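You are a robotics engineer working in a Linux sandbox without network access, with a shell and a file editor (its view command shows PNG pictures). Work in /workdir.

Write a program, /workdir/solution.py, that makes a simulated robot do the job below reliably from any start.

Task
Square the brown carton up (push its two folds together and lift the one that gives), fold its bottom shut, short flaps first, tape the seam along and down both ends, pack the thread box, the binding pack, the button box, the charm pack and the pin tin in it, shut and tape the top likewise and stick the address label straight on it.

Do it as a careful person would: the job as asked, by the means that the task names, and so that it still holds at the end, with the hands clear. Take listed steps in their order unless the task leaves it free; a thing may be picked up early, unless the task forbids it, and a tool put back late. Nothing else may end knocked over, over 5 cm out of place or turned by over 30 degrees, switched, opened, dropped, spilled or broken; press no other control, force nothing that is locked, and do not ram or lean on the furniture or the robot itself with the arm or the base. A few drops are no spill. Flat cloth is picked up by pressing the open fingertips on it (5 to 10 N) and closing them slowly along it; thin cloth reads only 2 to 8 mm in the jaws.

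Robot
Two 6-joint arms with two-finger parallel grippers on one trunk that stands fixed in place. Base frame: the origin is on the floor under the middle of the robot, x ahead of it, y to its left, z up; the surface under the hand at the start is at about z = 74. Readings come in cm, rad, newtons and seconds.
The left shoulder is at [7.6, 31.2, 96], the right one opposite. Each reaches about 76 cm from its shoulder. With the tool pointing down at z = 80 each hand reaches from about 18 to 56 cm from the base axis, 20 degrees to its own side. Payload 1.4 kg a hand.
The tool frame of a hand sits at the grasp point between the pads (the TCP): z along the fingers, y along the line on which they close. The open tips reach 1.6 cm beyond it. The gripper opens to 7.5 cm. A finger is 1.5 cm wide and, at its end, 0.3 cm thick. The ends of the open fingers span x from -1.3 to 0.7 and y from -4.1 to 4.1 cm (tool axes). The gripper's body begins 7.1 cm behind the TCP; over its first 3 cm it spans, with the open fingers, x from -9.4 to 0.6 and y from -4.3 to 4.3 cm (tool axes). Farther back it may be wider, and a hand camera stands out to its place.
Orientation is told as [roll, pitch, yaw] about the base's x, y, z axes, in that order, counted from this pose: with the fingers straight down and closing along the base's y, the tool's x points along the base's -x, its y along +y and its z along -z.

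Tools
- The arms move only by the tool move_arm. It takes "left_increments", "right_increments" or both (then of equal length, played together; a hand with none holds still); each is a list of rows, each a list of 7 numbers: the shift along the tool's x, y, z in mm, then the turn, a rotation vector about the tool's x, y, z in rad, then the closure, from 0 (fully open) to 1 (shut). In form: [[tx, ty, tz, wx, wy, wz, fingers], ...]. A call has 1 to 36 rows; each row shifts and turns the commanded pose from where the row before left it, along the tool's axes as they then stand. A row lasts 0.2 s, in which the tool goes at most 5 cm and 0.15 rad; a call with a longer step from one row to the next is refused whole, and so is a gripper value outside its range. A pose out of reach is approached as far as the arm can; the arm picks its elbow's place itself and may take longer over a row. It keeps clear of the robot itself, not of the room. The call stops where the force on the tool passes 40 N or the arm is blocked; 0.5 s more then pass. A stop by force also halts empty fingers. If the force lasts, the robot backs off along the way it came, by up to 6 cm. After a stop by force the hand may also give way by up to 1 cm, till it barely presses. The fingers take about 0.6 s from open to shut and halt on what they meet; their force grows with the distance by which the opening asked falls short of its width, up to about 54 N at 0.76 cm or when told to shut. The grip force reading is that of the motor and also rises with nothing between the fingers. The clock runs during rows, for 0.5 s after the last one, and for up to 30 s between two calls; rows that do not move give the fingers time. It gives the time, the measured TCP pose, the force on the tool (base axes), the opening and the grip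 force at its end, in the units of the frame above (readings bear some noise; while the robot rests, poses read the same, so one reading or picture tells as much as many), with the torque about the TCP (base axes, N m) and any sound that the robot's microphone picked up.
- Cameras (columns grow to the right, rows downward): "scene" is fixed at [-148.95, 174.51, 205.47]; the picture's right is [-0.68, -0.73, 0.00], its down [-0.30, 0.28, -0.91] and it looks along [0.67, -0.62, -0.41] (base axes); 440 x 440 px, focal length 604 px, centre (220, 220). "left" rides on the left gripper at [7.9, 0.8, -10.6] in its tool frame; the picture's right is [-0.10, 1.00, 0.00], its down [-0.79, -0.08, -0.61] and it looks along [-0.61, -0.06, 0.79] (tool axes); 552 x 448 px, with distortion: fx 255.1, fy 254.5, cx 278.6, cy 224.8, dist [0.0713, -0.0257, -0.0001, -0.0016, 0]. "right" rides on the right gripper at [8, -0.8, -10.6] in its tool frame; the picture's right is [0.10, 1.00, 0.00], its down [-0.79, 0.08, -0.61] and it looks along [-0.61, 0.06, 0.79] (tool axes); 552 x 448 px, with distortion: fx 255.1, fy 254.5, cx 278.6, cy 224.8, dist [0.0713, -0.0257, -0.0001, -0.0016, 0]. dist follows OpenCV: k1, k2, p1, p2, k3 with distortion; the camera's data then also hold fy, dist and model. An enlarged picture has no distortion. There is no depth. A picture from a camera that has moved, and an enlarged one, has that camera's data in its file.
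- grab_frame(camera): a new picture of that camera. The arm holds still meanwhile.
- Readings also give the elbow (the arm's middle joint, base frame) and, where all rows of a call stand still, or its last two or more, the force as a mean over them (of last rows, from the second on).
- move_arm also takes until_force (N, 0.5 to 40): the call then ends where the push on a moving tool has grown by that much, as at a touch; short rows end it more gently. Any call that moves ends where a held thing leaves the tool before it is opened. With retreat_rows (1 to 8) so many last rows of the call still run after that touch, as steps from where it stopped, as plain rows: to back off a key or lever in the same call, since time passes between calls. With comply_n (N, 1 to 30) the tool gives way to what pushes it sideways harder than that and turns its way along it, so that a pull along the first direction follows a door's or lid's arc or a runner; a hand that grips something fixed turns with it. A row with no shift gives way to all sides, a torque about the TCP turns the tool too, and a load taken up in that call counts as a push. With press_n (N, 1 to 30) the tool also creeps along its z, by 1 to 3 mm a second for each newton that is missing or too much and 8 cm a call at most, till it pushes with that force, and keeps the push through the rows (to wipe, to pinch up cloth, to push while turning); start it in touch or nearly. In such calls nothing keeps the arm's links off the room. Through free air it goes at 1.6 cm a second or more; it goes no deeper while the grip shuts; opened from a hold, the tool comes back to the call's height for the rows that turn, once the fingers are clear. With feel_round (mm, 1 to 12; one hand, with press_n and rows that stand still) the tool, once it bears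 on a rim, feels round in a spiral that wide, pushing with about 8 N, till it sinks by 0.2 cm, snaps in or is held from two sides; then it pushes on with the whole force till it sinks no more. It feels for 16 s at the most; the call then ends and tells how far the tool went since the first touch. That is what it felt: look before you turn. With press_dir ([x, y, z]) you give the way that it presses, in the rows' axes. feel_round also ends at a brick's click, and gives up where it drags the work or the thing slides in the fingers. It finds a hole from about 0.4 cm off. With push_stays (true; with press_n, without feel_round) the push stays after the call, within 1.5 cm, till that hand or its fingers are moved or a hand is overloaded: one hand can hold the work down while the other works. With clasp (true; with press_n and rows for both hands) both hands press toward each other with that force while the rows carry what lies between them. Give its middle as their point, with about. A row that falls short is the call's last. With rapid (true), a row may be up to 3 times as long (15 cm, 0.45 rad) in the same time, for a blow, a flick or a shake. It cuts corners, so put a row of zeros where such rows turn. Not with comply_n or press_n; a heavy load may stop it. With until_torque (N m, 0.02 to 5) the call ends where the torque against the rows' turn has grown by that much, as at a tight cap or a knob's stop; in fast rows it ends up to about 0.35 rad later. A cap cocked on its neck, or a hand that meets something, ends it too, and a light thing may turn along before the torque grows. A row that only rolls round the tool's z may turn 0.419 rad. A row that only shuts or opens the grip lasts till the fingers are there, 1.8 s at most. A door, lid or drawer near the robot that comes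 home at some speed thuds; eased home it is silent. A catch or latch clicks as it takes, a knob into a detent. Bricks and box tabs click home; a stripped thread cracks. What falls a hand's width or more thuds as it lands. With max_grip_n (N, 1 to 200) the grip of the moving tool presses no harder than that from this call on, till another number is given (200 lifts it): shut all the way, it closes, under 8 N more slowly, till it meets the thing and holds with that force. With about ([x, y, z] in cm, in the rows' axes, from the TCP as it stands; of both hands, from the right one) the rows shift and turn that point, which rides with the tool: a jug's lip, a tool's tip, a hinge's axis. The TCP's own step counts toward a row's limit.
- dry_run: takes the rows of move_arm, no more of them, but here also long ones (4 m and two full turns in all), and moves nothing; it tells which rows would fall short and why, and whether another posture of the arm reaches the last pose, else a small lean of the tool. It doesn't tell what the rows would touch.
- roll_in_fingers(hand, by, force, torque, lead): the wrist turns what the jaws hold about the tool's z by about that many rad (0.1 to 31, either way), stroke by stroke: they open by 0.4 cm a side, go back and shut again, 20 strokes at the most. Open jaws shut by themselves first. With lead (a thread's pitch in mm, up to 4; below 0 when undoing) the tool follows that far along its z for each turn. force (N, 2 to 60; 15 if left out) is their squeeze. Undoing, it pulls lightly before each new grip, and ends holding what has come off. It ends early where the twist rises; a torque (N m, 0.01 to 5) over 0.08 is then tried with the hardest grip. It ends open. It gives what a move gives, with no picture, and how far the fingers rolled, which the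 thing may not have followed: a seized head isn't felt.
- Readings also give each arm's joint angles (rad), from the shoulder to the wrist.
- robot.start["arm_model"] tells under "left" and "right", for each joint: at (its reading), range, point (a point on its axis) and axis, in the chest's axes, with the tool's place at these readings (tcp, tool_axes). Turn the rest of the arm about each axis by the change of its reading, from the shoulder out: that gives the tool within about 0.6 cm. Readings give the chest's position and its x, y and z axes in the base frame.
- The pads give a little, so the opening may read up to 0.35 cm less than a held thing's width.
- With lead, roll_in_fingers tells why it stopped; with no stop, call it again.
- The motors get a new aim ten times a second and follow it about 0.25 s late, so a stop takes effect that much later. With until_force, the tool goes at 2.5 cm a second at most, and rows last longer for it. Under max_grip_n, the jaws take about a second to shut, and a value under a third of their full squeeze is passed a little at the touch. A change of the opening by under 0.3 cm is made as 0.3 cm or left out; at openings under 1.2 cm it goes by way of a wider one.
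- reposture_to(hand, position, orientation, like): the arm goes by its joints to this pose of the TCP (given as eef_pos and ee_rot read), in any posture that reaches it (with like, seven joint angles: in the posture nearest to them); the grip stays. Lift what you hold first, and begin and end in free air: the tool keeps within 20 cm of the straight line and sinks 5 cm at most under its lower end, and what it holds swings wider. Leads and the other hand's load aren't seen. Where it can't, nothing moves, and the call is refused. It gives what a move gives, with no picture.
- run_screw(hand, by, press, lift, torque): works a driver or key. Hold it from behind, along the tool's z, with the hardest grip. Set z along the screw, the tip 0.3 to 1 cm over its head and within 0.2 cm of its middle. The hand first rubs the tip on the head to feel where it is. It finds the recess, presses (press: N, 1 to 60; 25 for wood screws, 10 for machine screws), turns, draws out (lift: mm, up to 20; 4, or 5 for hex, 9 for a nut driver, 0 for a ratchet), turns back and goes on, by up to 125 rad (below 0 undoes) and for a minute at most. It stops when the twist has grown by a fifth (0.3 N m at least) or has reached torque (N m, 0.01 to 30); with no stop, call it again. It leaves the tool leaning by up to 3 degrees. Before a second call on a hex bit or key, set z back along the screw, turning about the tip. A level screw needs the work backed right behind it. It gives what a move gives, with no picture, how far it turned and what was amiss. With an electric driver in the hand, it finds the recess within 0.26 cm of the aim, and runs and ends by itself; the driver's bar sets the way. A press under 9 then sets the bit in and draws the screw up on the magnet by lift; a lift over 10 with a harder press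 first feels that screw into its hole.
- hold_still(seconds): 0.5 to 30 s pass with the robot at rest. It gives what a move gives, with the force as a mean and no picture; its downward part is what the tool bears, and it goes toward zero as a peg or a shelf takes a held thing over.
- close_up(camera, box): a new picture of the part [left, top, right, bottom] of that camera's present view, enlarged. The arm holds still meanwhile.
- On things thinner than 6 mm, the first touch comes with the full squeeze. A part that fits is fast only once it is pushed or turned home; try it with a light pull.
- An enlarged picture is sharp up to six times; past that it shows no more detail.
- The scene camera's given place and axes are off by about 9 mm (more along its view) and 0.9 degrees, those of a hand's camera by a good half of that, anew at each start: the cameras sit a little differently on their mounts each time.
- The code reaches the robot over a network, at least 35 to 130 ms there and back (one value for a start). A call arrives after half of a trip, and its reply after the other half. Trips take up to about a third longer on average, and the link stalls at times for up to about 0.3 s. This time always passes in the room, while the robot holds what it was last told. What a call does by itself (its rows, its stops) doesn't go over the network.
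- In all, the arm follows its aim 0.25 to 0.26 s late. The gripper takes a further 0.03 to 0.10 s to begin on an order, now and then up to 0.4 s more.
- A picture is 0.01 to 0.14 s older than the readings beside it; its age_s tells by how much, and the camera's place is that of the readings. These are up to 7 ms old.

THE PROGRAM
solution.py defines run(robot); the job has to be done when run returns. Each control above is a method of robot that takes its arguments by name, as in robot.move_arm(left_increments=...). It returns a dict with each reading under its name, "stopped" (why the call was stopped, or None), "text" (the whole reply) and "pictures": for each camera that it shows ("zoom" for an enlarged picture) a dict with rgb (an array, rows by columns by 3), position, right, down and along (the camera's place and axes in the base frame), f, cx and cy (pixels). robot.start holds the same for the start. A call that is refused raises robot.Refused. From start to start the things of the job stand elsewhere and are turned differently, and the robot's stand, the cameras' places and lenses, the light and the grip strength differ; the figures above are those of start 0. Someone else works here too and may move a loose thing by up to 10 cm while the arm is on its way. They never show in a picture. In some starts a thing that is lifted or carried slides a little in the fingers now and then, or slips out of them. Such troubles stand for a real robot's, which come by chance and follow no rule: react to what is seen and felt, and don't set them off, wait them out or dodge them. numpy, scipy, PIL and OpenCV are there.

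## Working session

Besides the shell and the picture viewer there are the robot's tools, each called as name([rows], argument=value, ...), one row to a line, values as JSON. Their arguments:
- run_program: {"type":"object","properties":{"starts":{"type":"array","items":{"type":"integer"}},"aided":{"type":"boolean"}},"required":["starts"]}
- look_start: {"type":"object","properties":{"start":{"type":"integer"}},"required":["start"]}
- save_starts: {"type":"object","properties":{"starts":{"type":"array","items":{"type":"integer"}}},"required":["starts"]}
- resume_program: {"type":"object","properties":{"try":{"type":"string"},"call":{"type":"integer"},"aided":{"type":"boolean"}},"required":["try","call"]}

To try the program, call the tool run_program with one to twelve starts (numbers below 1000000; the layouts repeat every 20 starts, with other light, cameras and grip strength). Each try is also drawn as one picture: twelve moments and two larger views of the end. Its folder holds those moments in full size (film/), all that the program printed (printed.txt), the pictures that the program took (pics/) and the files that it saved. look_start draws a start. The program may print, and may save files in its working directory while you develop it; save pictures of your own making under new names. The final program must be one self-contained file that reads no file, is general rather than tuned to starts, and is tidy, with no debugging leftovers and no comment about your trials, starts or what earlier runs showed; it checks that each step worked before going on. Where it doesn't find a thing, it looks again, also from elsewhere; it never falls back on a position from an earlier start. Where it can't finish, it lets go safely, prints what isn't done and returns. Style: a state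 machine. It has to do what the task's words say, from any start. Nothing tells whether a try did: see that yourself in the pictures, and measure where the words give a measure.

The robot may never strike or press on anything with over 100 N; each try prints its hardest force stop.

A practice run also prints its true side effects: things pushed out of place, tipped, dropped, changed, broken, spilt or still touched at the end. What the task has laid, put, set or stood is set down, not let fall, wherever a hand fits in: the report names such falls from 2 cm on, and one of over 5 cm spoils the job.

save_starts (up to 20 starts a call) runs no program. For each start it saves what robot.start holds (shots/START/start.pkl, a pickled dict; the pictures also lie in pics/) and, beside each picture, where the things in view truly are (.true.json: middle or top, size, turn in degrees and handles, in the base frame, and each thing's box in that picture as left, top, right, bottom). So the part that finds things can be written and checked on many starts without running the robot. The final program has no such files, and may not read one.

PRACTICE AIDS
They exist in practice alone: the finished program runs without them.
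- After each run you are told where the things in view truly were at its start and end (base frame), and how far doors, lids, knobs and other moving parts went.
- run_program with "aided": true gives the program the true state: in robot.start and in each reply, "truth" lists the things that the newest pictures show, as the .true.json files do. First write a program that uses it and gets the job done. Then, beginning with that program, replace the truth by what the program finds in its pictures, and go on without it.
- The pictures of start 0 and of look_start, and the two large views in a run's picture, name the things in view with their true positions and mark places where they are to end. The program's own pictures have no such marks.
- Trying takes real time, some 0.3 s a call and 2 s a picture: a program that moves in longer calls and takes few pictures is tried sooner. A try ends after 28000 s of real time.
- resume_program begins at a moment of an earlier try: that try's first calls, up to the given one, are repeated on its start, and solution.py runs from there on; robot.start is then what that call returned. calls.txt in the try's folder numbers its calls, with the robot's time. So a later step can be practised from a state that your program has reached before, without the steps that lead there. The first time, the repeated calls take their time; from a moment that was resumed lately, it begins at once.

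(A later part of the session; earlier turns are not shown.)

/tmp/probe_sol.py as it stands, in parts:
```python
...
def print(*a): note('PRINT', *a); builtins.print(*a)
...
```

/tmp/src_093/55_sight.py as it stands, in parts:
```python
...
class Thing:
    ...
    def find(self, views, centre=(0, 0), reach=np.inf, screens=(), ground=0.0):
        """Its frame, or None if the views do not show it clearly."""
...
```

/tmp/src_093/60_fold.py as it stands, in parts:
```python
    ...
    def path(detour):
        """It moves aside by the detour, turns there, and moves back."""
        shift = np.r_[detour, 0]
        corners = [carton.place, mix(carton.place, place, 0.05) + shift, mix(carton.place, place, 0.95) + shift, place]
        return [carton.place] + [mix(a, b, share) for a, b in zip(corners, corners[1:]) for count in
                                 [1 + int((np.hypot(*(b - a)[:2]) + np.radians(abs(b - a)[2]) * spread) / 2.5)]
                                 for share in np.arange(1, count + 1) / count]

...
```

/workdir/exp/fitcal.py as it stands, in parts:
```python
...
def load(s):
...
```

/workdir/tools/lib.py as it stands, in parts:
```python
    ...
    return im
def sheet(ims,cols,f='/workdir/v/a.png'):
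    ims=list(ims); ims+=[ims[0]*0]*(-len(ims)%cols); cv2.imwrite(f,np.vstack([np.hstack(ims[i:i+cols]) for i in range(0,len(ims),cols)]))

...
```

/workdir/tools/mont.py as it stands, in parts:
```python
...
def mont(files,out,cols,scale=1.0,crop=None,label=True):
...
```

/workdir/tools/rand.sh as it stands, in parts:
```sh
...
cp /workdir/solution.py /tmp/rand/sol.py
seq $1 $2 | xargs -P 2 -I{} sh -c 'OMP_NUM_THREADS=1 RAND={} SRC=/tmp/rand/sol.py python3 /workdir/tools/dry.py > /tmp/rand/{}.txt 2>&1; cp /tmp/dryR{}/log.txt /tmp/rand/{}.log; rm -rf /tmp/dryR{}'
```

run_program(starts=[140,141,142,143,144,145,146,147,148,149,150,151], aided=false)

```text
start 140: the program ran to its end; ended at 1365 s after 678 calls; force stops 0; side effects: none; picture: runs/094_start140/film.png
truly, at the start (base frame, cm): brown carton middle [42.3, -9.7, 74.2], turned -92.0 degrees; thread box middle [58.1, 22.6, 76.1], turned -103.0 degrees; brown carton inside top [37.8, -9.6, 82.3], turned -92.0 degrees; binding pack middle [49.4, 24.6, 75.6], turned -103.0 degrees; button box middle [40.9, 27.7, 75.9], turned -103.0 degrees; charm pack middle [52.8, 12.8, 75.8], turned -103.0 degrees; pin tin middle [41.1, 15.8, 75.7], turned -103.0 degrees; address label middle [60.0, -30.3, 81.5], turned -102.0 degrees; brown carton back bottom flap middle [32.7, -25.5, 75.1], turned to 0.0 degrees (shut 90.0, open 0.0); brown carton back wall middle [41.8, -25.7, 75.1], turned to 178.0 degrees (shut 90.0, open 0.0); brown carton front bottom flap middle [33.1, -9.5, 74.2], turned to 0.0 degrees (shut 90.0, open 0.0); brown carton right bottom flap middle [33.0, -29.0, 74.5], turned to -0.0 degrees (shut 90.0, open 0.0); brown carton left bottom flap middle [33.6, -6.0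, 74.8], turned to 0.0 degrees (shut 90.0, open 0.0); brown carton right wall middle [41.7, -29.3, 74.5], turned to 2.0 degrees (shut 90.0, open 0.0); brown carton left wall middle [42.3, -6.2, 74.8], turned to 2.0 degrees (shut 90.0, open 0.0); brown carton back top flap middle [51.0, -26.0, 75.1], turned to 0.0 degrees (shut 90.0, open 0.0)
truly, at the end (base frame, cm): brown carton middle [43.9, 3.7, 79.2], turned -17.0 degrees; address label middle [40.5, -8.0, 84.5], turned -107.0 degrees; red tape gun middle [44.9, -47.2, 76.9], turned 2.0 degrees; order board middle [48.4, 20.2, 74.3], turned -103.0 degrees; brown carton back wall middle [39.3, -12.0, 79.2], turned to 90.4 degrees (shut 90.0, open 0.0); label feeder middle [62.6, -30.8, 77.7], turned -102.0 degrees; brown carton back top flap middle [40.5, -8.1, 84.3], turned to 90.3 degrees (shut 90.0, open 0.0)
truly, parts that move: brown carton back bottom flap turns from 90 (shut) to 0 (open) degrees: 0 at the start, -3.2 to 90.4 on the way, 90 at the end; brown carton back wall turns from 90 (shut) to 0 (open) degrees: 178 at the start, 45 to 178 on the way, 90.4 at the end; brown carton front bottom flap turns from 90 (shut) to 0 (open) degrees: 0 at the start, -1.7 to 90.3 on the way, 90 at the end; brown carton right bottom flap turns from 90 (shut) to 0 (open) degrees: -0 at the start, -0 to 154.8 on the way, 89.7 at the end; brown carton left bottom flap turns from 90 (shut) to 0 (open) degrees: 0 at the start, 0 to 152.5 on the way, 89.7 at the end; brown carton right wall turns from 90 (shut) to 0 (open) degrees: 2 at the start, 2 to 135 on the way, 89.6 at the end; brown carton left wall turns from 90 (shut) to 0 (open) degrees: 2 at the start, 2 to 135 on the way, 89.6 at the end; brown carton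 back top flap turns from 90 (shut) to 0 (open) degrees: 0 at the start, 0 to 90.3 on the way, 90.3 at the end

start 141: the program ran to its end; ended at 1364 s after 674 calls; force stops 0; side effects: none; picture: runs/094_start141/film.png
truly, at the start (base frame, cm): brown carton middle [37.0, -10.2, 74.2], turned -81.0 degrees; thread box middle [56.9, 26.5, 76.1], turned -91.0 degrees; brown carton inside top [32.6, -10.9, 82.3], turned -81.0 degrees; binding pack middle [47.9, 26.6, 75.6], turned -91.0 degrees; button box middle [38.9, 27.8, 75.9], turned -91.0 degrees; charm pack middle [53.7, 15.8, 75.8], turned -91.0 degrees; pin tin middle [41.7, 16.2, 75.7], turned -91.0 degrees; address label middle [62.3, -30.8, 81.5], turned -81.0 degrees; brown carton back wall middle [39.4, -26.0, 75.1], turned to 178.0 degrees (shut 90.0, open 0.0); brown carton back bottom flap middle [30.4, -27.4, 75.1], turned to 0.0 degrees (shut 90.0, open 0.0); brown carton left wall middle [36.5, -6.8, 74.8], turned to 2.0 degrees (shut 90.0, open 0.0); brown carton front bottom flap middle [28.0, -11.6, 74.2], turned to 0.0 degrees (shut 90.0, open 0.0); brown carton left bottom flap middle [27.8, -8.1, 74.8], turned to 0.0 degrees (shut 90.0, open 0.0); brown carton right wall middle [39.9, -29.5, 74.5], turned to 2.0 degrees (shut 90.0, open 0.0); brown carton back top flap middle [48.4, -24.7, 75.1], turned to 0.0 degrees (shut 90.0, open 0.0); brown carton right bottom flap middle [31.3, -30.8, 74.5], turned to -0.0 degrees (shut 90.0, open 0.0)
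truly, at the end (base frame, cm): brown carton middle [44.3, 4.1, 79.2], turned -11.0 degrees; address label middle [41.8, -7.3, 84.5], turned -101.0 degrees; red tape gun middle [44.2, -46.5, 76.9], turned -2.0 degrees; order board middle [47.8, 22.1, 74.3], turned -91.0 degrees; brown carton back wall middle [41.2, -12.0, 79.2], turned to 90.4 degrees (shut 90.0, open 0.0); label feeder middle [64.8, -30.3, 77.7], turned -81.0 degrees; brown carton back top flap middle [42.0, -8.0, 84.3], turned to 90.2 degrees (shut 90.0, open 0.0)
truly, parts that move: brown carton back wall turns from 90 (shut) to 0 (open) degrees: 178 at the start, 45 to 178 on the way, 90.4 at the end; brown carton back bottom flap turns from 90 (shut) to 0 (open) degrees: 0 at the start, -2.9 to 90.3 on the way, 90 at the end; brown carton left wall turns from 90 (shut) to 0 (open) degrees: 2 at the start, 2 to 96.4 on the way, 89.6 at the end; brown carton front bottom flap turns from 90 (shut) to 0 (open) degrees: 0 at the start, -2.2 to 90.3 on the way, 90 at the end; brown carton left bottom flap turns from 90 (shut) to 0 (open) degrees: 0 at the start, 0 to 152.6 on the way, 89.7 at the end; brown carton right wall turns from 90 (shut) to 0 (open) degrees: 2 at the start, 2 to 135 on the way, 89.6 at the end; brown carton back top flap turns from 90 (shut) to 0 (open) degrees: 0 at the start, 0 to 90.3 on the way, 90.2 at the end; brown carton right bottom flap turns from 90 (shut) to 0 (open) degrees: -0 at the start, -0 to 153 on the way, 89.7 at the end

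start 142: the program ran to its end; ended at 1358 s after 674 calls; force stops 0; side effects: none; picture: runs/094_start142/film.png
truly, at the start (base frame, cm): thread box middle [56.3, 24.6, 76.1], turned -89.0 degrees; brown carton inside top [37.6, -8.2, 82.3], turned -107.0 degrees; binding pack middle [47.3, 24.5, 75.6], turned -89.0 degrees; button box middle [38.3, 25.4, 75.9], turned -89.0 degrees; charm pack middle [53.4, 13.9, 75.8], turned -89.0 degrees; pin tin middle [41.4, 14.0, 75.7], turned -89.0 degrees; address label middle [62.1, -31.2, 81.5], turned -104.0 degrees; brown carton back wall middle [37.2, -24.8, 75.1], turned to 178.0 degrees (shut 90.0, open 0.0); brown carton back bottom flap middle [28.5, -22.1, 75.1], turned to 0.0 degrees (shut 90.0, open 0.0); brown carton right wall middle [36.1, -28.2, 74.5], turned to 2.0 degrees (shut 90.0, open 0.0); brown carton right bottom flap middle [27.8, -25.6, 74.5], turned to -0.0 degrees (shut 90.0, open 0.0); brown carton front bottom flap middle [33.2, -6.8, 74.2], turned to 0.0 degrees (shut 90.0, open 0.0); brown carton left wall middle [42.9, -6.2, 74.8], turned to 2.0 degrees (shut 90.0, open 0.0); brown carton left bottom flap middle [34.6, -3.6, 74.8], turned to 0.0 degrees (shut 90.0, open 0.0); brown carton back top flap middle [45.9, -27.5, 75.1], turned to 0.0 degrees (shut 90.0, open 0.0); brown carton right top flap middle [44.5, -30.7, 74.5], turned to -0.0 degrees (shut 90.0, open 0.0)
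truly, at the end (base frame, cm): brown carton middle [43.2, 3.8, 79.2], turned -13.0 degrees; address label middle [40.4, -7.9, 84.5], turned -103.0 degrees; red tape gun middle [45.1, -47.0, 76.9], turned -1.0 degrees; order board middle [47.4, 20.0, 74.3], turned -89.0 degrees; brown carton back wall middle [39.6, -12.2, 79.2], turned to 90.4 degrees (shut 90.0, open 0.0); brown carton back top flap middle [40.5, -8.2, 84.3], turned to 90.3 degrees (shut 90.0, open 0.0); label feeder middle [64.6, -31.8, 77.7], turned -104.0 degrees
truly, parts that move: brown carton back wall turns from 90 (shut) to 0 (open) degrees: 178 at the start, 45 to 178 on the way, 90.4 at the end; brown carton back bottom flap turns from 90 (shut) to 0 (open) degrees: 0 at the start, -2.2 to 90.4 on the way, 90 at the end; brown carton right wall turns from 90 (shut) to 0 (open) degrees: 2 at the start, 2 to 135 on the way, 89.6 at the end; brown carton right bottom flap turns from 90 (shut) to 0 (open) degrees: -0 at the start, -0 to 156.3 on the way, 89.7 at the end; brown carton front bottom flap turns from 90 (shut) to 0 (open) degrees: 0 at the start, -1.5 to 90.3 on the way, 90 at the end; brown carton left wall turns from 90 (shut) to 0 (open) degrees: 2 at the start, 2 to 94.8 on the way, 89.6 at the end; brown carton left bottom flap turns from 90 (shut) to 0 (open) degrees: 0 at the start, 0 to 152.7 on the way, 89.7 at the end; brown carton back top flap turns from 90 (shut) to 0 (open) degrees: 0 at the start, 0 to 90.3 on the way, 90.3 at the end

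start 143: the program ran to its end; ended at 1377 s after 682 calls; force stops 0; side effects: none; picture: runs/094_start143/film.png
truly, at the start (base frame, cm): brown carton middle [36.3, -10.1, 74.2], turned -96.0 degrees; thread box middle [57.3, 25.7, 76.1], turned -94.0 degrees; brown carton inside top [31.9, -9.6, 82.3], turned -96.0 degrees; binding pack middle [48.3, 26.4, 75.6], turned -94.0 degrees; button box middle [39.4, 28.1, 75.9], turned -94.0 degrees; charm pack middle [53.5, 15.3, 75.8], turned -94.0 degrees; pin tin middle [41.6, 16.4, 75.7], turned -94.0 degrees; address label middle [59.4, -30.1, 81.5], turned -114.0 degrees; brown carton front bottom flap middle [27.2, -9.1, 74.2], turned to 0.0 degrees (shut 90.0, open 0.0); brown carton left bottom flap middle [28.0, -5.7, 74.8], turned to 0.0 degrees (shut 90.0, open 0.0); brown carton left wall middle [36.7, -6.6, 74.8], turned to 2.0 degrees (shut 90.0, open 0.0); brown carton back bottom flap middle [25.5, -25.0, 75.1], turned to 0.0 degrees (shut 90.0, open 0.0); brown carton back wall middle [34.5, -26.0, 75.1], turned to 178.0 degrees (shut 90.0, open 0.0); brown carton left top flap middle [45.4, -7.6, 74.8], turned to 0.0 degrees (shut 90.0, open 0.0); brown carton front top flap middle [45.4, -11.1, 74.2], turned to 0.0 degrees (shut 90.0, open 0.0); brown carton back top flap middle [43.6, -27.0, 75.1], turned to 0.0 degrees (shut 90.0, open 0.0)
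truly, at the end (base frame, cm): brown carton middle [44.0, 3.6, 79.2], turned -14.0 degrees; address label middle [41.2, -8.0, 84.5], turned -102.0 degrees; red tape gun middle [45.2, -47.0, 76.9], turned 0.0 degrees; order board middle [48.0, 21.9, 74.3], turned -94.0 degrees; brown carton back wall middle [40.2, -12.3, 79.2], turned to 90.5 degrees (shut 90.0, open 0.0); label feeder middle [61.8, -31.3, 77.7], turned -114.0 degrees; brown carton back top flap middle [41.2, -8.4, 84.3], turned to 90.2 degrees (shut 90.0, open 0.0)
truly, parts that move: brown carton front bottom flap turns from 90 (shut) to 0 (open) degrees: 0 at the start, -2.5 to 90.4 on the way, 90 at the end; brown carton left bottom flap turns from 90 (shut) to 0 (open) degrees: 0 at the start, 0 to 152 on the way, 89.7 at the end; brown carton left wall turns from 90 (shut) to 0 (open) degrees: 2 at the start, 2 to 135 on the way, 89.5 at the end; brown carton back bottom flap turns from 90 (shut) to 0 (open) degrees: 0 at the start, -2.4 to 90.4 on the way, 90 at the end; brown carton back wall turns from 90 (shut) to 0 (open) degrees: 178 at the start, 45 to 178 on the way, 90.5 at the end; brown carton left top flap turns from 90 (shut) to 0 (open) degrees: 0 at the start, 0 to 137.9 on the way, 89.9 at the end; brown carton front top flap turns from 90 (shut) to 0 (open) degrees: 0 at the start, -2.1 to 90.3 on the way, 90.1 at the end; brown carton back top flap turns from 90 (shut) to 0 (open) degrees: 0 at the start, 0 to 90.3 on the way, 90.2 at the end

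start 144: the program ran to its end; ended at 1434 s after 699 calls; force stops 0; side effects: none; picture: runs/094_start144/film.png
truly, at the start (base frame, cm): brown carton middle [37.5, -6.2, 74.2], turned -102.0 degrees; thread box middle [56.0, 25.0, 76.1], turned -90.0 degrees; brown carton inside top [33.2, -5.2, 82.3], turned -102.0 degrees; binding pack middle [47.0, 25.0, 75.6], turned -90.0 degrees; button box middle [38.0, 26.0, 75.9], turned -90.0 degrees; charm pack middle [53.0, 14.3, 75.8], turned -90.0 degrees; pin tin middle [41.0, 14.5, 75.7], turned -90.0 degrees; address label middle [58.2, -29.9, 81.5], turned -87.0 degrees; brown carton back wall middle [34.2, -21.8, 75.1], turned to 178.0 degrees (shut 90.0, open 0.0); brown carton back top flap middle [43.2, -23.7, 75.1], turned to 0.0 degrees (shut 90.0, open 0.0); brown carton back bottom flap middle [25.3, -19.9, 75.1], turned to 0.0 degrees (shut 90.0, open 0.0); brown carton left wall middle [38.2, -2.7, 74.8], turned to 2.0 degrees (shut 90.0, open 0.0); brown carton front top flap middle [46.5, -8.0, 74.2], turned to 0.0 degrees (shut 90.0, open 0.0); brown carton front bottom flap middle [28.6, -4.3, 74.2], turned to 0.0 degrees (shut 90.0, open 0.0); brown carton left top flap middle [46.8, -4.5, 74.8], turned to 0.0 degrees (shut 90.0, open 0.0); brown carton left bottom flap middle [29.7, -0.9, 74.8], turned to 0.0 degrees (shut 90.0, open 0.0)
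truly, at the end (base frame, cm): brown carton middle [43.8, 3.0, 79.2], turned -13.0 degrees; address label middle [40.9, -8.7, 84.5], turned -103.0 degrees; red tape gun middle [43.5, -46.8, 76.9], turned 8.0 degrees; order board middle [47.0, 20.5, 74.3], turned -90.0 degrees; brown carton back wall middle [40.1, -13.0, 79.2], turned to 90.4 degrees (shut 90.0, open 0.0); label feeder middle [60.8, -29.7, 77.7], turned -87.0 degrees; brown carton back top flap middle [41.1, -9.0, 84.3], turned to 90.3 degrees (shut 90.0, open 0.0)
truly, parts that move: brown carton back wall turns from 90 (shut) to 0 (open) degrees: 178 at the start, 45 to 178 on the way, 90.4 at the end; brown carton back top flap turns from 90 (shut) to 0 (open) degrees: 0 at the start, 0 to 90.3 on the way, 90.3 at the end; brown carton back bottom flap turns from 90 (shut) to 0 (open) degrees: 0 at the start, -2.9 to 90.4 on the way, 90 at the end; brown carton left wall turns from 90 (shut) to 0 (open) degrees: 2 at the start, 2 to 97.2 on the way, 89.6 at the end; brown carton front top flap turns from 90 (shut) to 0 (open) degrees: 0 at the start, -2.1 to 90.3 on the way, 90.1 at the end; brown carton front bottom flap turns from 90 (shut) to 0 (open) degrees: 0 at the start, -1.9 to 90.3 on the way, 90 at the end; brown carton left top flap turns from 90 (shut) to 0 (open) degrees: 0 at the start, 0 to 137.9 on the way, 90 at the end; brown carton left bottom flap turns from 90 (shut) to 0 (open) degrees: 0 at the start, 0 to 152.2 on the way, 89.7 at the end

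start 145: the program ran to its end; ended at 1458 s after 729 calls; force stops 0; side effects: none; picture: runs/094_start145/film.png
truly, at the start (base frame, cm): brown carton middle [43.6, -6.7, 74.2], turned -124.0 degrees; thread box middle [56.0, 25.0, 76.1], turned -90.0 degrees; brown carton inside top [39.9, -4.2, 82.3], turned -124.0 degrees; binding pack middle [47.0, 25.0, 75.6], turned -90.0 degrees; button box middle [38.0, 26.0, 75.9], turned -90.0 degrees; charm pack middle [53.0, 14.3, 75.8], turned -90.0 degrees; pin tin middle [41.0, 14.5, 75.7], turned -90.0 degrees; address label middle [57.5, -28.7, 81.5], turned -94.0 degrees; brown carton back bottom flap middle [27.0, -14.7, 75.1], turned to 0.0 degrees (shut 90.0, open 0.0); brown carton right bottom flap middle [25.4, -17.9, 74.5], turned to -0.0 degrees (shut 90.0, open 0.0); brown carton back wall middle [34.6, -19.9, 75.1], turned to 178.0 degrees (shut 90.0, open 0.0); brown carton right wall middle [32.6, -22.8, 74.5], turned to 2.0 degrees (shut 90.0, open 0.0); brown carton front bottom flap middle [36.1, -1.6, 74.2], turned to 0.0 degrees (shut 90.0, open 0.0); brown carton left bottom flap middle [38.4, 1.1, 74.8], turned to 0.0 degrees (shut 90.0, open 0.0); brown carton back top flap middle [42.1, -25.1, 75.1], turned to 0.0 degrees (shut 90.0, open 0.0); brown carton left wall middle [45.6, -3.8, 74.8], turned to 2.0 degrees (shut 90.0, open 0.0)
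truly, at the end (base frame, cm): brown carton middle [43.8, 3.5, 79.2], turned -12.0 degrees; address label middle [41.2, -8.3, 84.5], turned -102.0 degrees; red tape gun middle [44.8, -49.4, 76.9], turned 0.0 degrees; order board middle [47.0, 20.5, 74.3], turned -90.0 degrees; label feeder middle [60.1, -28.8, 77.7], turned -94.0 degrees; brown carton back wall middle [40.7, -12.6, 79.2], turned to 91.8 degrees (shut 90.0, open 0.0); brown carton back top flap middle [41.6, -8.6, 84.3], turned to 90.3 degrees (shut 90.0, open 0.0)
truly, parts that move: brown carton back bottom flap turns from 90 (shut) to 0 (open) degrees: 0 at the start, -2.4 to 90.4 on the way, 90 at the end; brown carton right bottom flap turns from 90 (shut) to 0 (open) degrees: -0 at the start, -0 to 154.4 on the way, 89.7 at the end; brown carton back wall turns from 90 (shut) to 0 (open) degrees: 178 at the start, 45 to 178 on the way, 91.8 at the end; brown carton right wall turns from 90 (shut) to 0 (open) degrees: 2 at the start, 2 to 135 on the way, 88.2 at the end; brown carton front bottom flap turns from 90 (shut) to 0 (open) degrees: 0 at the start, -2.3 to 90.3 on the way, 90.1 at the end; brown carton left bottom flap turns from 90 (shut) to 0 (open) degrees: 0 at the start, 0 to 152.4 on the way, 89.7 at the end; brown carton back top flap turns from 90 (shut) to 0 (open) degrees: 0 at the start, 0 to 90.3 on the way, 90.3 at the end; brown carton left wall turns from 90 (shut) to 0 (open) degrees: 2 at the start, 2 to 94.6 on the way, 88.2 at the end
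Trouble in pack: the binding pack has tilted in the fingers.
Trouble in tape: an arm was stopped: stopped in row 6 (right hand): the held thing left the tool; the commanded pose is now the measured one.

start 146: the program ran to its end; ended at 1357 s after 682 calls; force stops 0; side effects: none; picture: runs/094_start146/film.png
truly, at the start (base frame, cm): brown carton middle [40.9, -4.7, 74.2], turned -93.0 degrees; thread box middle [56.0, 25.0, 76.1], turned -90.0 degrees; brown carton inside top [36.4, -4.5, 82.3], turned -93.0 degrees; binding pack middle [47.0, 25.0, 75.6], turned -90.0 degrees; button box middle [38.0, 26.0, 75.9], turned -90.0 degrees; charm pack middle [53.0, 14.3, 75.8], turned -90.0 degrees; pin tin middle [41.0, 14.5, 75.7], turned -90.0 degrees; address label middle [59.5, -32.8, 81.5], turned -83.0 degrees; brown carton front bottom flap middle [31.8, -4.2, 74.2], turned to 0.0 degrees (shut 90.0, open 0.0); brown carton back bottom flap middle [30.9, -20.2, 75.1], turned to 0.0 degrees (shut 90.0, open 0.0); brown carton left bottom flap middle [32.4, -0.7, 74.8], turned to 0.0 degrees (shut 90.0, open 0.0); brown carton right bottom flap middle [31.1, -23.7, 74.5], turned to -0.0 degrees (shut 90.0, open 0.0); brown carton back wall middle [40.0, -20.7, 75.1], turned to 178.0 degrees (shut 90.0, open 0.0); brown carton left wall middle [41.1, -1.2, 74.8], turned to 2.0 degrees (shut 90.0, open 0.0); brown carton right wall middle [39.9, -24.2, 74.5], turned to 2.0 degrees (shut 90.0, open 0.0); brown carton left top flap middle [49.8, -1.6, 74.8], turned to 0.0 degrees (shut 90.0, open 0.0)
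truly, at the end (base frame, cm): brown carton middle [45.1, 3.9, 79.2], turned -15.0 degrees; address label middle [42.3, -7.7, 84.5], turned -105.0 degrees; red tape gun middle [44.7, -47.1, 76.9], turned 0.0 degrees; order board middle [46.9, 20.5, 74.3], turned -90.0 degrees; label feeder middle [62.0, -32.5, 77.7], turned -83.0 degrees; brown carton back wall middle [41.0, -11.9, 79.2], turned to 90.4 degrees (shut 90.0, open 0.0); brown carton back top flap middle [42.1, -8.0, 84.3], turned to 90.3 degrees (shut 90.0, open 0.0)
truly, parts that move: brown carton front bottom flap turns from 90 (shut) to 0 (open) degrees: 0 at the start, -1.5 to 90.3 on the way, 90 at the end; brown carton back bottom flap turns from 90 (shut) to 0 (open) degrees: 0 at the start, -3.5 to 90.4 on the way, 90 at the end; brown carton left bottom flap turns from 90 (shut) to 0 (open) degrees: 0 at the start, 0 to 153.4 on the way, 89.7 at the end; brown carton right bottom flap turns from 90 (shut) to 0 (open) degrees: -0 at the start, -0 to 153.9 on the way, 89.7 at the end; brown carton back wall turns from 90 (shut) to 0 (open) degrees: 178 at the start, 45 to 178 on the way, 90.4 at the end; brown carton left wall turns from 90 (shut) to 0 (open) degrees: 2 at the start, 2 to 94.9 on the way, 89.6 at the end; brown carton right wall turns from 90 (shut) to 0 (open) degrees: 2 at the start, 2 to 135 on the way, 89.6 at the end; brown carton left top flap turns from 90 (shut) to 0 (open) degrees: 0 at the start, 0 to 137.9 on the way, 90 at the end

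start 147: the program ran to its end; ended at 1375 s after 677 calls; force stops 0; side effects: none; picture: runs/094_start147/film.png
truly, at the start (base frame, cm): brown carton middle [37.8, -8.9, 74.2], turned -95.0 degrees; thread box middle [54.3, 25.2, 76.1], turned -80.0 degrees; brown carton inside top [33.4, -8.6, 82.3], turned -95.0 degrees; binding pack middle [45.4, 23.7, 75.6], turned -80.0 degrees; button box middle [36.4, 23.2, 75.9], turned -80.0 degrees; charm pack middle [53.1, 14.2, 75.8], turned -80.0 degrees; pin tin middle [41.3, 12.4, 75.7], turned -80.0 degrees; address label middle [59.5, -30.1, 81.5], turned -82.0 degrees; brown carton front bottom flap middle [28.7, -8.2, 74.2], turned to 0.0 degrees (shut 90.0, open 0.0); brown carton back bottom flap middle [27.4, -24.1, 75.1], turned to 0.0 degrees (shut 90.0, open 0.0); brown carton left bottom flap middle [29.4, -4.7, 74.8], turned to 0.0 degrees (shut 90.0, open 0.0); brown carton back wall middle [36.5, -24.8, 75.1], turned to 178.0 degrees (shut 90.0, open 0.0); brown carton left wall middle [38.1, -5.4, 74.8], turned to 2.0 degrees (shut 90.0, open 0.0); brown carton right bottom flap middle [27.5, -27.6, 74.5], turned to -0.0 degrees (shut 90.0, open 0.0); brown carton right wall middle [36.3, -28.4, 74.5], turned to 2.0 degrees (shut 90.0, open 0.0); brown carton front top flap middle [46.9, -9.7, 74.2], turned to 0.0 degrees (shut 90.0, open 0.0)
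truly, at the end (base frame, cm): brown carton middle [44.5, 4.0, 79.2], turned -14.0 degrees; address label middle [41.9, -7.6, 84.5], turned -104.0 degrees; red tape gun middle [45.1, -47.5, 76.9], turned -4.0 degrees; order board middle [46.2, 19.3, 74.3], turned -80.0 degrees; label feeder middle [62.0, -29.8, 77.7], turned -82.0 degrees; brown carton back wall middle [41.1, -12.0, 79.2], turned to 91.9 degrees (shut 90.0, open 0.0); brown carton back top flap middle [42.1, -8.0, 84.3], turned to 90.2 degrees (shut 90.0, open 0.0)
truly, parts that move: brown carton front bottom flap turns from 90 (shut) to 0 (open) degrees: 0 at the start, -1.5 to 90.3 on the way, 90 at the end; brown carton back bottom flap turns from 90 (shut) to 0 (open) degrees: 0 at the start, -2.6 to 90.4 on the way, 90 at the end; brown carton left bottom flap turns from 90 (shut) to 0 (open) degrees: 0 at the start, 0 to 152.1 on the way, 89.7 at the end; brown carton back wall turns from 90 (shut) to 0 (open) degrees: 178 at the start, 45 to 178 on the way, 91.9 at the end; brown carton left wall turns from 90 (shut) to 0 (open) degrees: 2 at the start, 2 to 94.9 on the way, 88.1 at the end; brown carton right bottom flap turns from 90 (shut) to 0 (open) degrees: -0 at the start, -0 to 153.8 on the way, 89.7 at the end; brown carton right wall turns from 90 (shut) to 0 (open) degrees: 2 at the start, 2 to 135 on the way, 88.1 at the end; brown carton front top flap turns from 90 (shut) to 0 (open) degrees: 0 at the start, -2.6 to 90.3 on the way, 90.1 at the end

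start 148: the program ran to its end; ended at 1476 s after 727 calls; force stops 0; side effects: none; picture: runs/094_start148/film.png
truly, at the start (base frame, cm): brown carton middle [40.3, -9.4, 74.2], turned -90.0 degrees; thread box middle [55.1, 28.6, 76.1], turned -83.0 degrees; brown carton inside top [35.8, -9.5, 82.3], turned -90.0 degrees; binding pack middle [46.1, 27.6, 75.6], turned -83.0 degrees; button box middle [37.1, 27.5, 75.9], turned -83.0 degrees; charm pack middle [53.3, 17.6, 75.8], turned -83.0 degrees; pin tin middle [41.4, 16.4, 75.7], turned -83.0 degrees; address label middle [59.7, -29.4, 81.5], turned -99.0 degrees; brown carton left bottom flap middle [31.5, -5.9, 74.8], turned to 0.0 degrees (shut 90.0, open 0.0); brown carton front bottom flap middle [31.1, -9.5, 74.2], turned to 0.0 degrees (shut 90.0, open 0.0); brown carton left wall middle [40.3, -5.9, 74.8], turned to 2.0 degrees (shut 90.0, open 0.0); brown carton back bottom flap middle [31.2, -25.5, 75.1], turned to 0.0 degrees (shut 90.0, open 0.0); order board middle [46.7, 23.1, 74.3], turned -83.0 degrees; brown carton back wall middle [40.3, -25.4, 75.1], turned to 178.0 degrees (shut 90.0, open 0.0); brown carton right bottom flap middle [31.6, -29.0, 74.5], turned to -0.0 degrees (shut 90.0, open 0.0); brown carton left top flap middle [49.0, -5.9, 74.8], turned to 0.0 degrees (shut 90.0, open 0.0)
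truly, at the end (base frame, cm): brown carton middle [43.4, 3.5, 79.2], turned -17.0 degrees; address label middle [39.9, -8.3, 84.5], turned -107.0 degrees; red tape gun middle [43.4, -46.4, 76.9], turned -2.0 degrees; order board middle [46.7, 23.1, 74.3], turned -83.0 degrees; brown carton back wall middle [38.8, -12.3, 79.2], turned to 90.5 degrees (shut 90.0, open 0.0); brown carton back top flap middle [40.0, -8.4, 84.3], turned to 90.3 degrees (shut 90.0, open 0.0); label feeder middle [62.3, -29.8, 77.7], turned -99.0 degrees
truly, parts that move: brown carton left bottom flap turns from 90 (shut) to 0 (open) degrees: 0 at the start, 0 to 152.5 on the way, 89.7 at the end; brown carton front bottom flap turns from 90 (shut) to 0 (open) degrees: 0 at the start, -2.5 to 90.3 on the way, 90 at the end; brown carton left wall turns from 90 (shut) to 0 (open) degrees: 2 at the start, 2 to 95.9 on the way, 89.5 at the end; brown carton back bottom flap turns from 90 (shut) to 0 (open) degrees: 0 at the start, -2.1 to 90.3 on the way, 90 at the end; brown carton back wall turns from 90 (shut) to 0 (open) degrees: 178 at the start, 45 to 178 on the way, 90.5 at the end; brown carton right bottom flap turns from 90 (shut) to 0 (open) degrees: -0 at the start, -0 to 151.8 on the way, 89.7 at the end; brown carton left top flap turns from 90 (shut) to 0 (open) degrees: 0 at the start, 0 to 137.9 on the way, 90 at the end; brown carton right wall turns from 90 (shut) to 0 (open) degrees: 2 at the start, 2 to 135 on the way, 89.5 at the end
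Trouble in pack: the hand missed the binding pack.
Trouble in tape: the gun has swung round in the fingers.

start 149: the program ran to its end; ended at 1436 s after 705 calls; force stops 0; side effects: none; picture: runs/094_start149/film.png
truly, at the start (base frame, cm): brown carton middle [36.2, -6.3, 74.2], turned -60.0 degrees; thread box middle [56.9, 27.2, 76.1], turned -90.0 degrees; brown carton inside top [32.4, -8.6, 82.3], turned -60.0 degrees; binding pack middle [47.9, 27.3, 75.6], turned -90.0 degrees; button box middle [38.9, 28.3, 75.9], turned -90.0 degrees; charm pack middle [53.9, 16.5, 75.8], turned -90.0 degrees; pin tin middle [41.9, 16.8, 75.7], turned -90.0 degrees; address label middle [61.9, -31.2, 81.5], turned -86.0 degrees; brown carton left bottom flap middle [26.9, -7.7, 74.8], turned to 0.0 degrees (shut 90.0, open 0.0); brown carton front bottom flap middle [28.3, -10.9, 74.2], turned to 0.0 degrees (shut 90.0, open 0.0); brown carton left wall middle [34.4, -3.3, 74.8], turned to 2.0 degrees (shut 90.0, open 0.0); brown carton back bottom flap middle [36.4, -24.7, 75.1], turned to 0.0 degrees (shut 90.0, open 0.0); brown carton back wall middle [44.3, -20.1, 75.1], turned to 178.0 degrees (shut 90.0, open 0.0); brown carton left top flap middle [42.0, 1.2, 74.8], turned to 0.0 degrees (shut 90.0, open 0.0); brown carton front top flap middle [44.1, -1.7, 74.2], turned to 0.0 degrees (shut 90.0, open 0.0); brown carton back top flap middle [52.2, -15.5, 75.1], turned to 0.0 degrees (shut 90.0, open 0.0)
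truly, at the end (base frame, cm): brown carton middle [45.2, 4.0, 79.2], turned -16.0 degrees; address label middle [41.8, -7.4, 84.5], turned -105.0 degrees; red tape gun middle [42.4, -48.1, 76.9], turned 0.0 degrees; order board middle [47.9, 22.8, 74.3], turned -90.0 degrees; brown carton back wall middle [40.8, -11.8, 79.2], turned to 90.5 degrees (shut 90.0, open 0.0); label feeder middle [64.5, -31.1, 77.7], turned -86.0 degrees; brown carton back top flap middle [42.0, -7.9, 84.3], turned to 90.1 degrees (shut 90.0, open 0.0)
truly, parts that move: brown carton left bottom flap turns from 90 (shut) to 0 (open) degrees: 0 at the start, 0 to 152.4 on the way, 89.7 at the end; brown carton front bottom flap turns from 90 (shut) to 0 (open) degrees: 0 at the start, -1.8 to 90.3 on the way, 90 at the end; brown carton left wall turns from 90 (shut) to 0 (open) degrees: 2 at the start, 2 to 135 on the way, 89.5 at the end; brown carton back bottom flap turns from 90 (shut) to 0 (open) degrees: 0 at the start, -2.6 to 90.4 on the way, 90 at the end; brown carton back wall turns from 90 (shut) to 0 (open) degrees: 178 at the start, 45 to 178 on the way, 90.5 at the end; brown carton left top flap turns from 90 (shut) to 0 (open) degrees: 0 at the start, 0 to 137.9 on the way, 89.9 at the end; brown carton front top flap turns from 90 (shut) to 0 (open) degrees: 0 at the start, -2.1 to 90.3 on the way, 90.1 at the end; brown carton back top flap turns from 90 (shut) to 0 (open) degrees: 0 at the start, -0.1 to 90.3 on the way, 90.1 at the end
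Trouble in pack: a finger landed on the binding pack.

start 150: the program ran to its end; ended at 1331 s after 653 calls; force stops 0; side effects: none; picture: runs/094_start150/film.png
truly, at the start (base frame, cm): brown carton middle [39.5, -8.5, 74.2], turned -90.0 degrees; thread box middle [56.0, 25.0, 76.1], turned -90.0 degrees; brown carton inside top [35.0, -8.5, 82.3], turned -90.0 degrees; binding pack middle [47.0, 25.0, 75.6], turned -90.0 degrees; button box middle [38.0, 26.0, 75.9], turned -90.0 degrees; charm pack middle [53.0, 14.3, 75.8], turned -90.0 degrees; pin tin middle [41.0, 14.5, 75.7], turned -90.0 degrees; address label middle [59.9, -31.0, 81.5], turned -90.0 degrees; order board middle [47.0, 20.5, 74.3], turned -90.0 degrees; brown carton front bottom flap middle [30.4, -8.5, 74.2], turned to 0.0 degrees (shut 90.0, open 0.0); brown carton left bottom flap middle [30.8, -5.0, 74.8], turned to 0.0 degrees (shut 90.0, open 0.0); brown carton back bottom flap middle [30.4, -24.5, 75.1], turned to 0.0 degrees (shut 90.0, open 0.0); brown carton left wall middle [39.5, -5.0, 74.8], turned to 2.0 degrees (shut 90.0, open 0.0); brown carton back wall middle [39.5, -24.5, 75.1], turned to 178.0 degrees (shut 90.0, open 0.0); brown carton right bottom flap middle [30.8, -28.0, 74.5], turned to -0.0 degrees (shut 90.0, open 0.0); brown carton right wall middle [39.5, -28.0, 74.5], turned to 2.0 degrees (shut 90.0, open 0.0)
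truly, at the end (base frame, cm): brown carton middle [44.7, 3.9, 79.2], turned -12.0 degrees; address label middle [42.2, -7.7, 84.5], turned -102.0 degrees; red tape gun middle [45.1, -47.1, 76.9], turned 0.0 degrees; order board middle [47.0, 20.5, 74.3], turned -90.0 degrees; label feeder middle [62.5, -31.0, 77.7], turned -90.0 degrees; brown carton back wall middle [41.3, -12.1, 79.2], turned to 90.5 degrees (shut 90.0, open 0.0); brown carton back top flap middle [42.2, -8.1, 84.3], turned to 90.2 degrees (shut 90.0, open 0.0)
truly, parts that move: brown carton front bottom flap turns from 90 (shut) to 0 (open) degrees: 0 at the start, -2.4 to 90.3 on the way, 90 at the end; brown carton left bottom flap turns from 90 (shut) to 0 (open) degrees: 0 at the start, 0 to 152.4 on the way, 89.7 at the end; brown carton back bottom flap turns from 90 (shut) to 0 (open) degrees: 0 at the start, -3 to 90.4 on the way, 90 at the end; brown carton left wall turns from 90 (shut) to 0 (open) degrees: 2 at the start, 2 to 96.6 on the way, 89.5 at the end; brown carton back wall turns from 90 (shut) to 0 (open) degrees: 178 at the start, 45 to 178 on the way, 90.5 at the end; brown carton right bottom flap turns from 90 (shut) to 0 (open) degrees: -0 at the start, -0 to 155.9 on the way, 89.7 at the end; brown carton right wall turns from 90 (shut) to 0 (open) degrees: 2 at the start, 2 to 135 on the way, 89.5 at the end; brown carton right top flap turns from 90 (shut) to 0 (open) degrees: -0 at the start, -0 to 143.5 on the way, 90 at the end

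start 151: the program ran to its end; ended at 1373 s after 683 calls; force stops 0; side effects: none; picture: runs/094_start151/film.png
truly, at the start (base frame, cm): brown carton middle [39.5, -8.5, 74.2], turned -90.0 degrees; thread box middle [56.0, 25.0, 76.1], turned -90.0 degrees; brown carton inside top [35.0, -8.5, 82.3], turned -90.0 degrees; binding pack middle [47.0, 25.0, 75.6], turned -90.0 degrees; button box middle [38.0, 26.0, 75.9], turned -90.0 degrees; charm pack middle [53.0, 14.3, 75.8], turned -90.0 degrees; pin tin middle [41.0, 14.5, 75.7], turned -90.0 degrees; address label middle [59.9, -31.0, 81.5], turned -90.0 degrees; brown carton left bottom flap middle [30.8, -5.0, 74.8], turned to 0.0 degrees (shut 90.0, open 0.0); brown carton front bottom flap middle [30.4, -8.5, 74.2], turned to 0.0 degrees (shut 90.0, open 0.0); brown carton left wall middle [39.5, -5.0, 74.8], turned to 2.0 degrees (shut 90.0, open 0.0); brown carton back bottom flap middle [30.4, -24.5, 75.1], turned to 0.0 degrees (shut 90.0, open 0.0); brown carton left top flap middle [48.2, -5.0, 74.8], turned to 0.0 degrees (shut 90.0, open 0.0); brown carton back wall middle [39.5, -24.5, 75.1], turned to 178.0 degrees (shut 90.0, open 0.0); brown carton front top flap middle [48.6, -8.5, 74.2], turned to 0.0 degrees (shut 90.0, open 0.0); brown carton right bottom flap middle [30.8, -28.0, 74.5], turned to -0.0 degrees (shut 90.0, open 0.0)
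truly, at the end (base frame, cm): brown carton middle [43.3, 3.4, 79.2], turned -13.0 degrees; address label middle [40.3, -8.4, 84.5], turned -103.0 degrees; red tape gun middle [44.9, -46.9, 76.9], turned 0.0 degrees; order board middle [47.0, 20.5, 74.3], turned -90.0 degrees; brown carton back wall middle [39.6, -12.6, 79.2], turned to 90.4 degrees (shut 90.0, open 0.0); label feeder middle [62.5, -31.0, 77.7], turned -90.0 degrees; brown carton back top flap middle [40.6, -8.6, 84.3], turned to 90.3 degrees (shut 90.0, open 0.0)
truly, parts that move: brown carton left bottom flap turns from 90 (shut) to 0 (open) degrees: 0 at the start, 0 to 152.5 on the way, 89.7 at the end; brown carton front bottom flap turns from 90 (shut) to 0 (open) degrees: 0 at the start, -1.5 to 90.3 on the way, 90 at the end; brown carton left wall turns from 90 (shut) to 0 (open) degrees: 2 at the start, 2 to 96.5 on the way, 89.6 at the end; brown carton back bottom flap turns from 90 (shut) to 0 (open) degrees: 0 at the start, -2.2 to 90.3 on the way, 90 at the end; brown carton left top flap turns from 90 (shut) to 0 (open) degrees: 0 at the start, 0 to 137.9 on the way, 90 at the end; brown carton back wall turns from 90 (shut) to 0 (open) degrees: 178 at the start, 45 to 178 on the way, 90.4 at the end; brown carton front top flap turns from 90 (shut) to 0 (open) degrees: 0 at the start, -2.1 to 90.3 on the way, 90.1 at the end; brown carton right bottom flap turns from 90 (shut) to 0 (open) degrees: -0 at the start, -0 to 152.5 on the way, 89.7 at the end
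```

View /workdir/runs/094_start148/film.png

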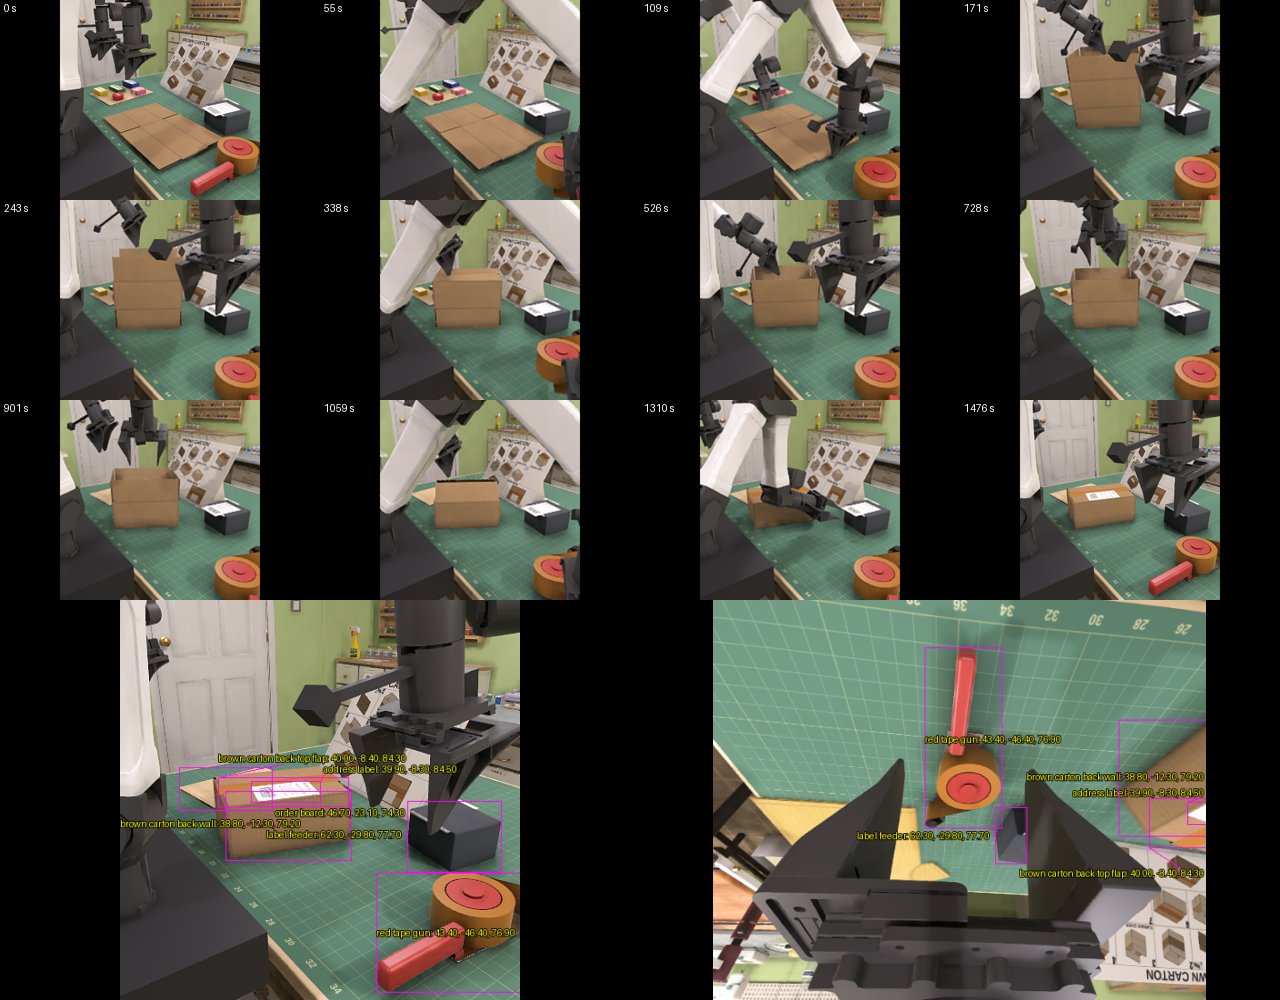

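```bash
cd /workdir; ls runs/094_start148/film; ls runs/094_start148/pics | grep png | tr '\n' ' ' | sed 's/_left.png/L/g; s/_right.png/R/g'; echo; cat runs/094_start148/pics/000_left.json | head -c 600; cat tools/mont.py
```

```text
00_0s.png
01_55s.png
02_109s.png
03_171s.png
04_243s.png
05_338s.png
06_526s.png
07_728s.png
08_901s.png
09_1059s.png
10_1310s.png
11_1476s.png
000L 000R 000_scene.png 002L 003R 005L 006R 009L 010R 012L 013R 016L 017R 019L 020R 022L 023R 026L 027R 029L 030R 033R 051L 052R 071L 072R 094L 095R 113L 114R 138L 139R 153L 154R 197L 198R 200R 206R 212R 214R 216R 218R 220R 222R 225R 227R 231R 233R 240R 242R 244R 246R 248R 254R 256R 258R 260R 262R 264R 266R 285L 286R 289L 290R 306L 307R 322L 323R 326L 328L 336L 344L 345R 348L 358L 359R 361L 365L 367L 378L 380R 383L 384R 387L 389L 396L 405L 406R 408L 419L 420R 422L 425L 427L 435L 443L 444R 446L 449L 451L 460L 468L 469R 471L 475L 477L 484L 492L 493R 495L 498L 499R 512L 513R 535L 536R 583L 584R 586R 591R 598R 612L 613R 616L 617R 620R 625R 631R 633R 635R 637R 639R 641R 643R 645R 649R 651R 658R 660R 662R 664R 666R 671R 673R 675R 677R 679R 681R 683R 701L 702R 705L 706R 725L 726R 729R 736R 767L 768R 770R 784R 
{"position": [26.1, 20.68, 106.26], "right": [0.0967, 0.9954, -0.0021], "down": [0.7901, -0.0755, 0.6083], "along": [0.6053, -0.0605, -0.7937], "f": 255.1, "cx": 278.6, "cy": 224.8, "fy": 254.5, "dist": [0.0713, -0.0257, -0.0001, -0.0016, 0], "model": "radial", "age_s": 0.039}import sys
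from PIL import Image
def mont(files,out,cols,scale=1.0,crop=None,label=True):
    from PIL import ImageDraw
    ims=[]
    for f in files:
        im=Image.open(f).convert('RGB') if isinstance(f,str) else f
        if crop: im=im.crop(crop)
        im=im.resize((int(im.width*scale),int(im.height*scale)),Image.LANCZOS)
        if label and isinstance(f,str):
            d=ImageDraw.Draw(im); t='/'.join(f.split('/')[-3:]); d.rectangle([0,0,6*len(t)+4,11],fill=(0,0,0)); d.text((2,0),t,fill=(255,255,0))
        ims.append(im)
    w=max(i.width for i in ims);h=max(i.height for i in ims)
    rows=(len(ims)+cols-1)//cols
    M=Image.new('RGB',(w*cols,h*rows))
    for k,i in enumerate(ims): M.paste(i,((k%cols)*w,(k//cols)*h))
    M.save(out)
if __name__=='__main__':
    out=sys.argv[1];cols=int(sys.argv[2]);scale=float(sys.argv[3])
    fs=sys.argv[4:];crop=None
    if ',' in fs[0]: crop=tuple(int(x) for x in fs[0].split(','));fs=fs[1:]
    mont(fs,out,cols,scale,crop)
```

```bash
cd /workdir && cat > tools/proof.py <<'EOF'
"""proof.py RUN starts... -> v/a.png : bottom tape, both ends after turn-over, last look inside, finished top"""
import sys,glob,json,re,numpy as np
from PIL import Image,ImageDraw
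sys.path.insert(0,'/workdir/tools'); from mont import mont
def pick(run):
    P=[(int(f.split('/')[-1].split('_')[0]),f.split('_')[-1][0],f) for f in glob.glob(run+'/pics/*_*t.png')]; P=sorted(P)[2:]
    s=''.join(p[1] for p in P); J=[json.load(open(p[2][:-4]+'.json')) for p in P]
    runs=[m.end() for m in re.finditer('r{15,}',s)]
    inside=[i for i,(p,j) in enumerate(zip(P,J)) if p[1]=='l' and j['position'][0]>47 and abs(j['position'][1])<8 and j['position'][2]<106 and j['along'][0]<-.3 and j['position'][2]>99.5 and s[i-2:i]=='lr']
    last=s.rfind('lr'); b=runs[0]; over=s.find('lr',b+2)
    return [P[b][2],P[over][2],P[over+1][2],P[inside[-1]][2],P[last][2]],len(runs)
ims=[]
for n in sys.argv[2:]:
    fs,k=pick(f'/workdir/runs/{sys.argv[1]}_start{n}'); print(n,k,[f.split('/')[-1] for f in fs])
    for f in fs:
        im=Image.open(f).convert('RGB').crop((70,0,500,310)); ImageDraw.Draw(im).text((3,3),n,fill=(255,255,0),font_size=22); ims.append(im)
mont(ims,'/workdir/v/a.png',5,0.68)
EOF
python3 tools/proof.py 094 140 141 142 143 144 145
```

```text
Traceback (most recent call last):
  File "/workdir/tools/proof.py", line 14, in <module>
    fs,k=pick(f'/workdir/runs/{sys.argv[1]}_start{n}'); print(n,k,[f.split('/')[-1] for f in fs])
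         ~~~~^^^^^^^^^^^^^^^^^^^^^^^^^^^^^^^^^^^^^^^^^
  File "/workdir/tools/proof.py", line 11, in pick
    return [P[b][2],P[over][2],P[over+1][2],P[inside[-1]][2],P[last][2]],len(runs)
                                              ~~~~~~^^^^
IndexError: list index out of range
```

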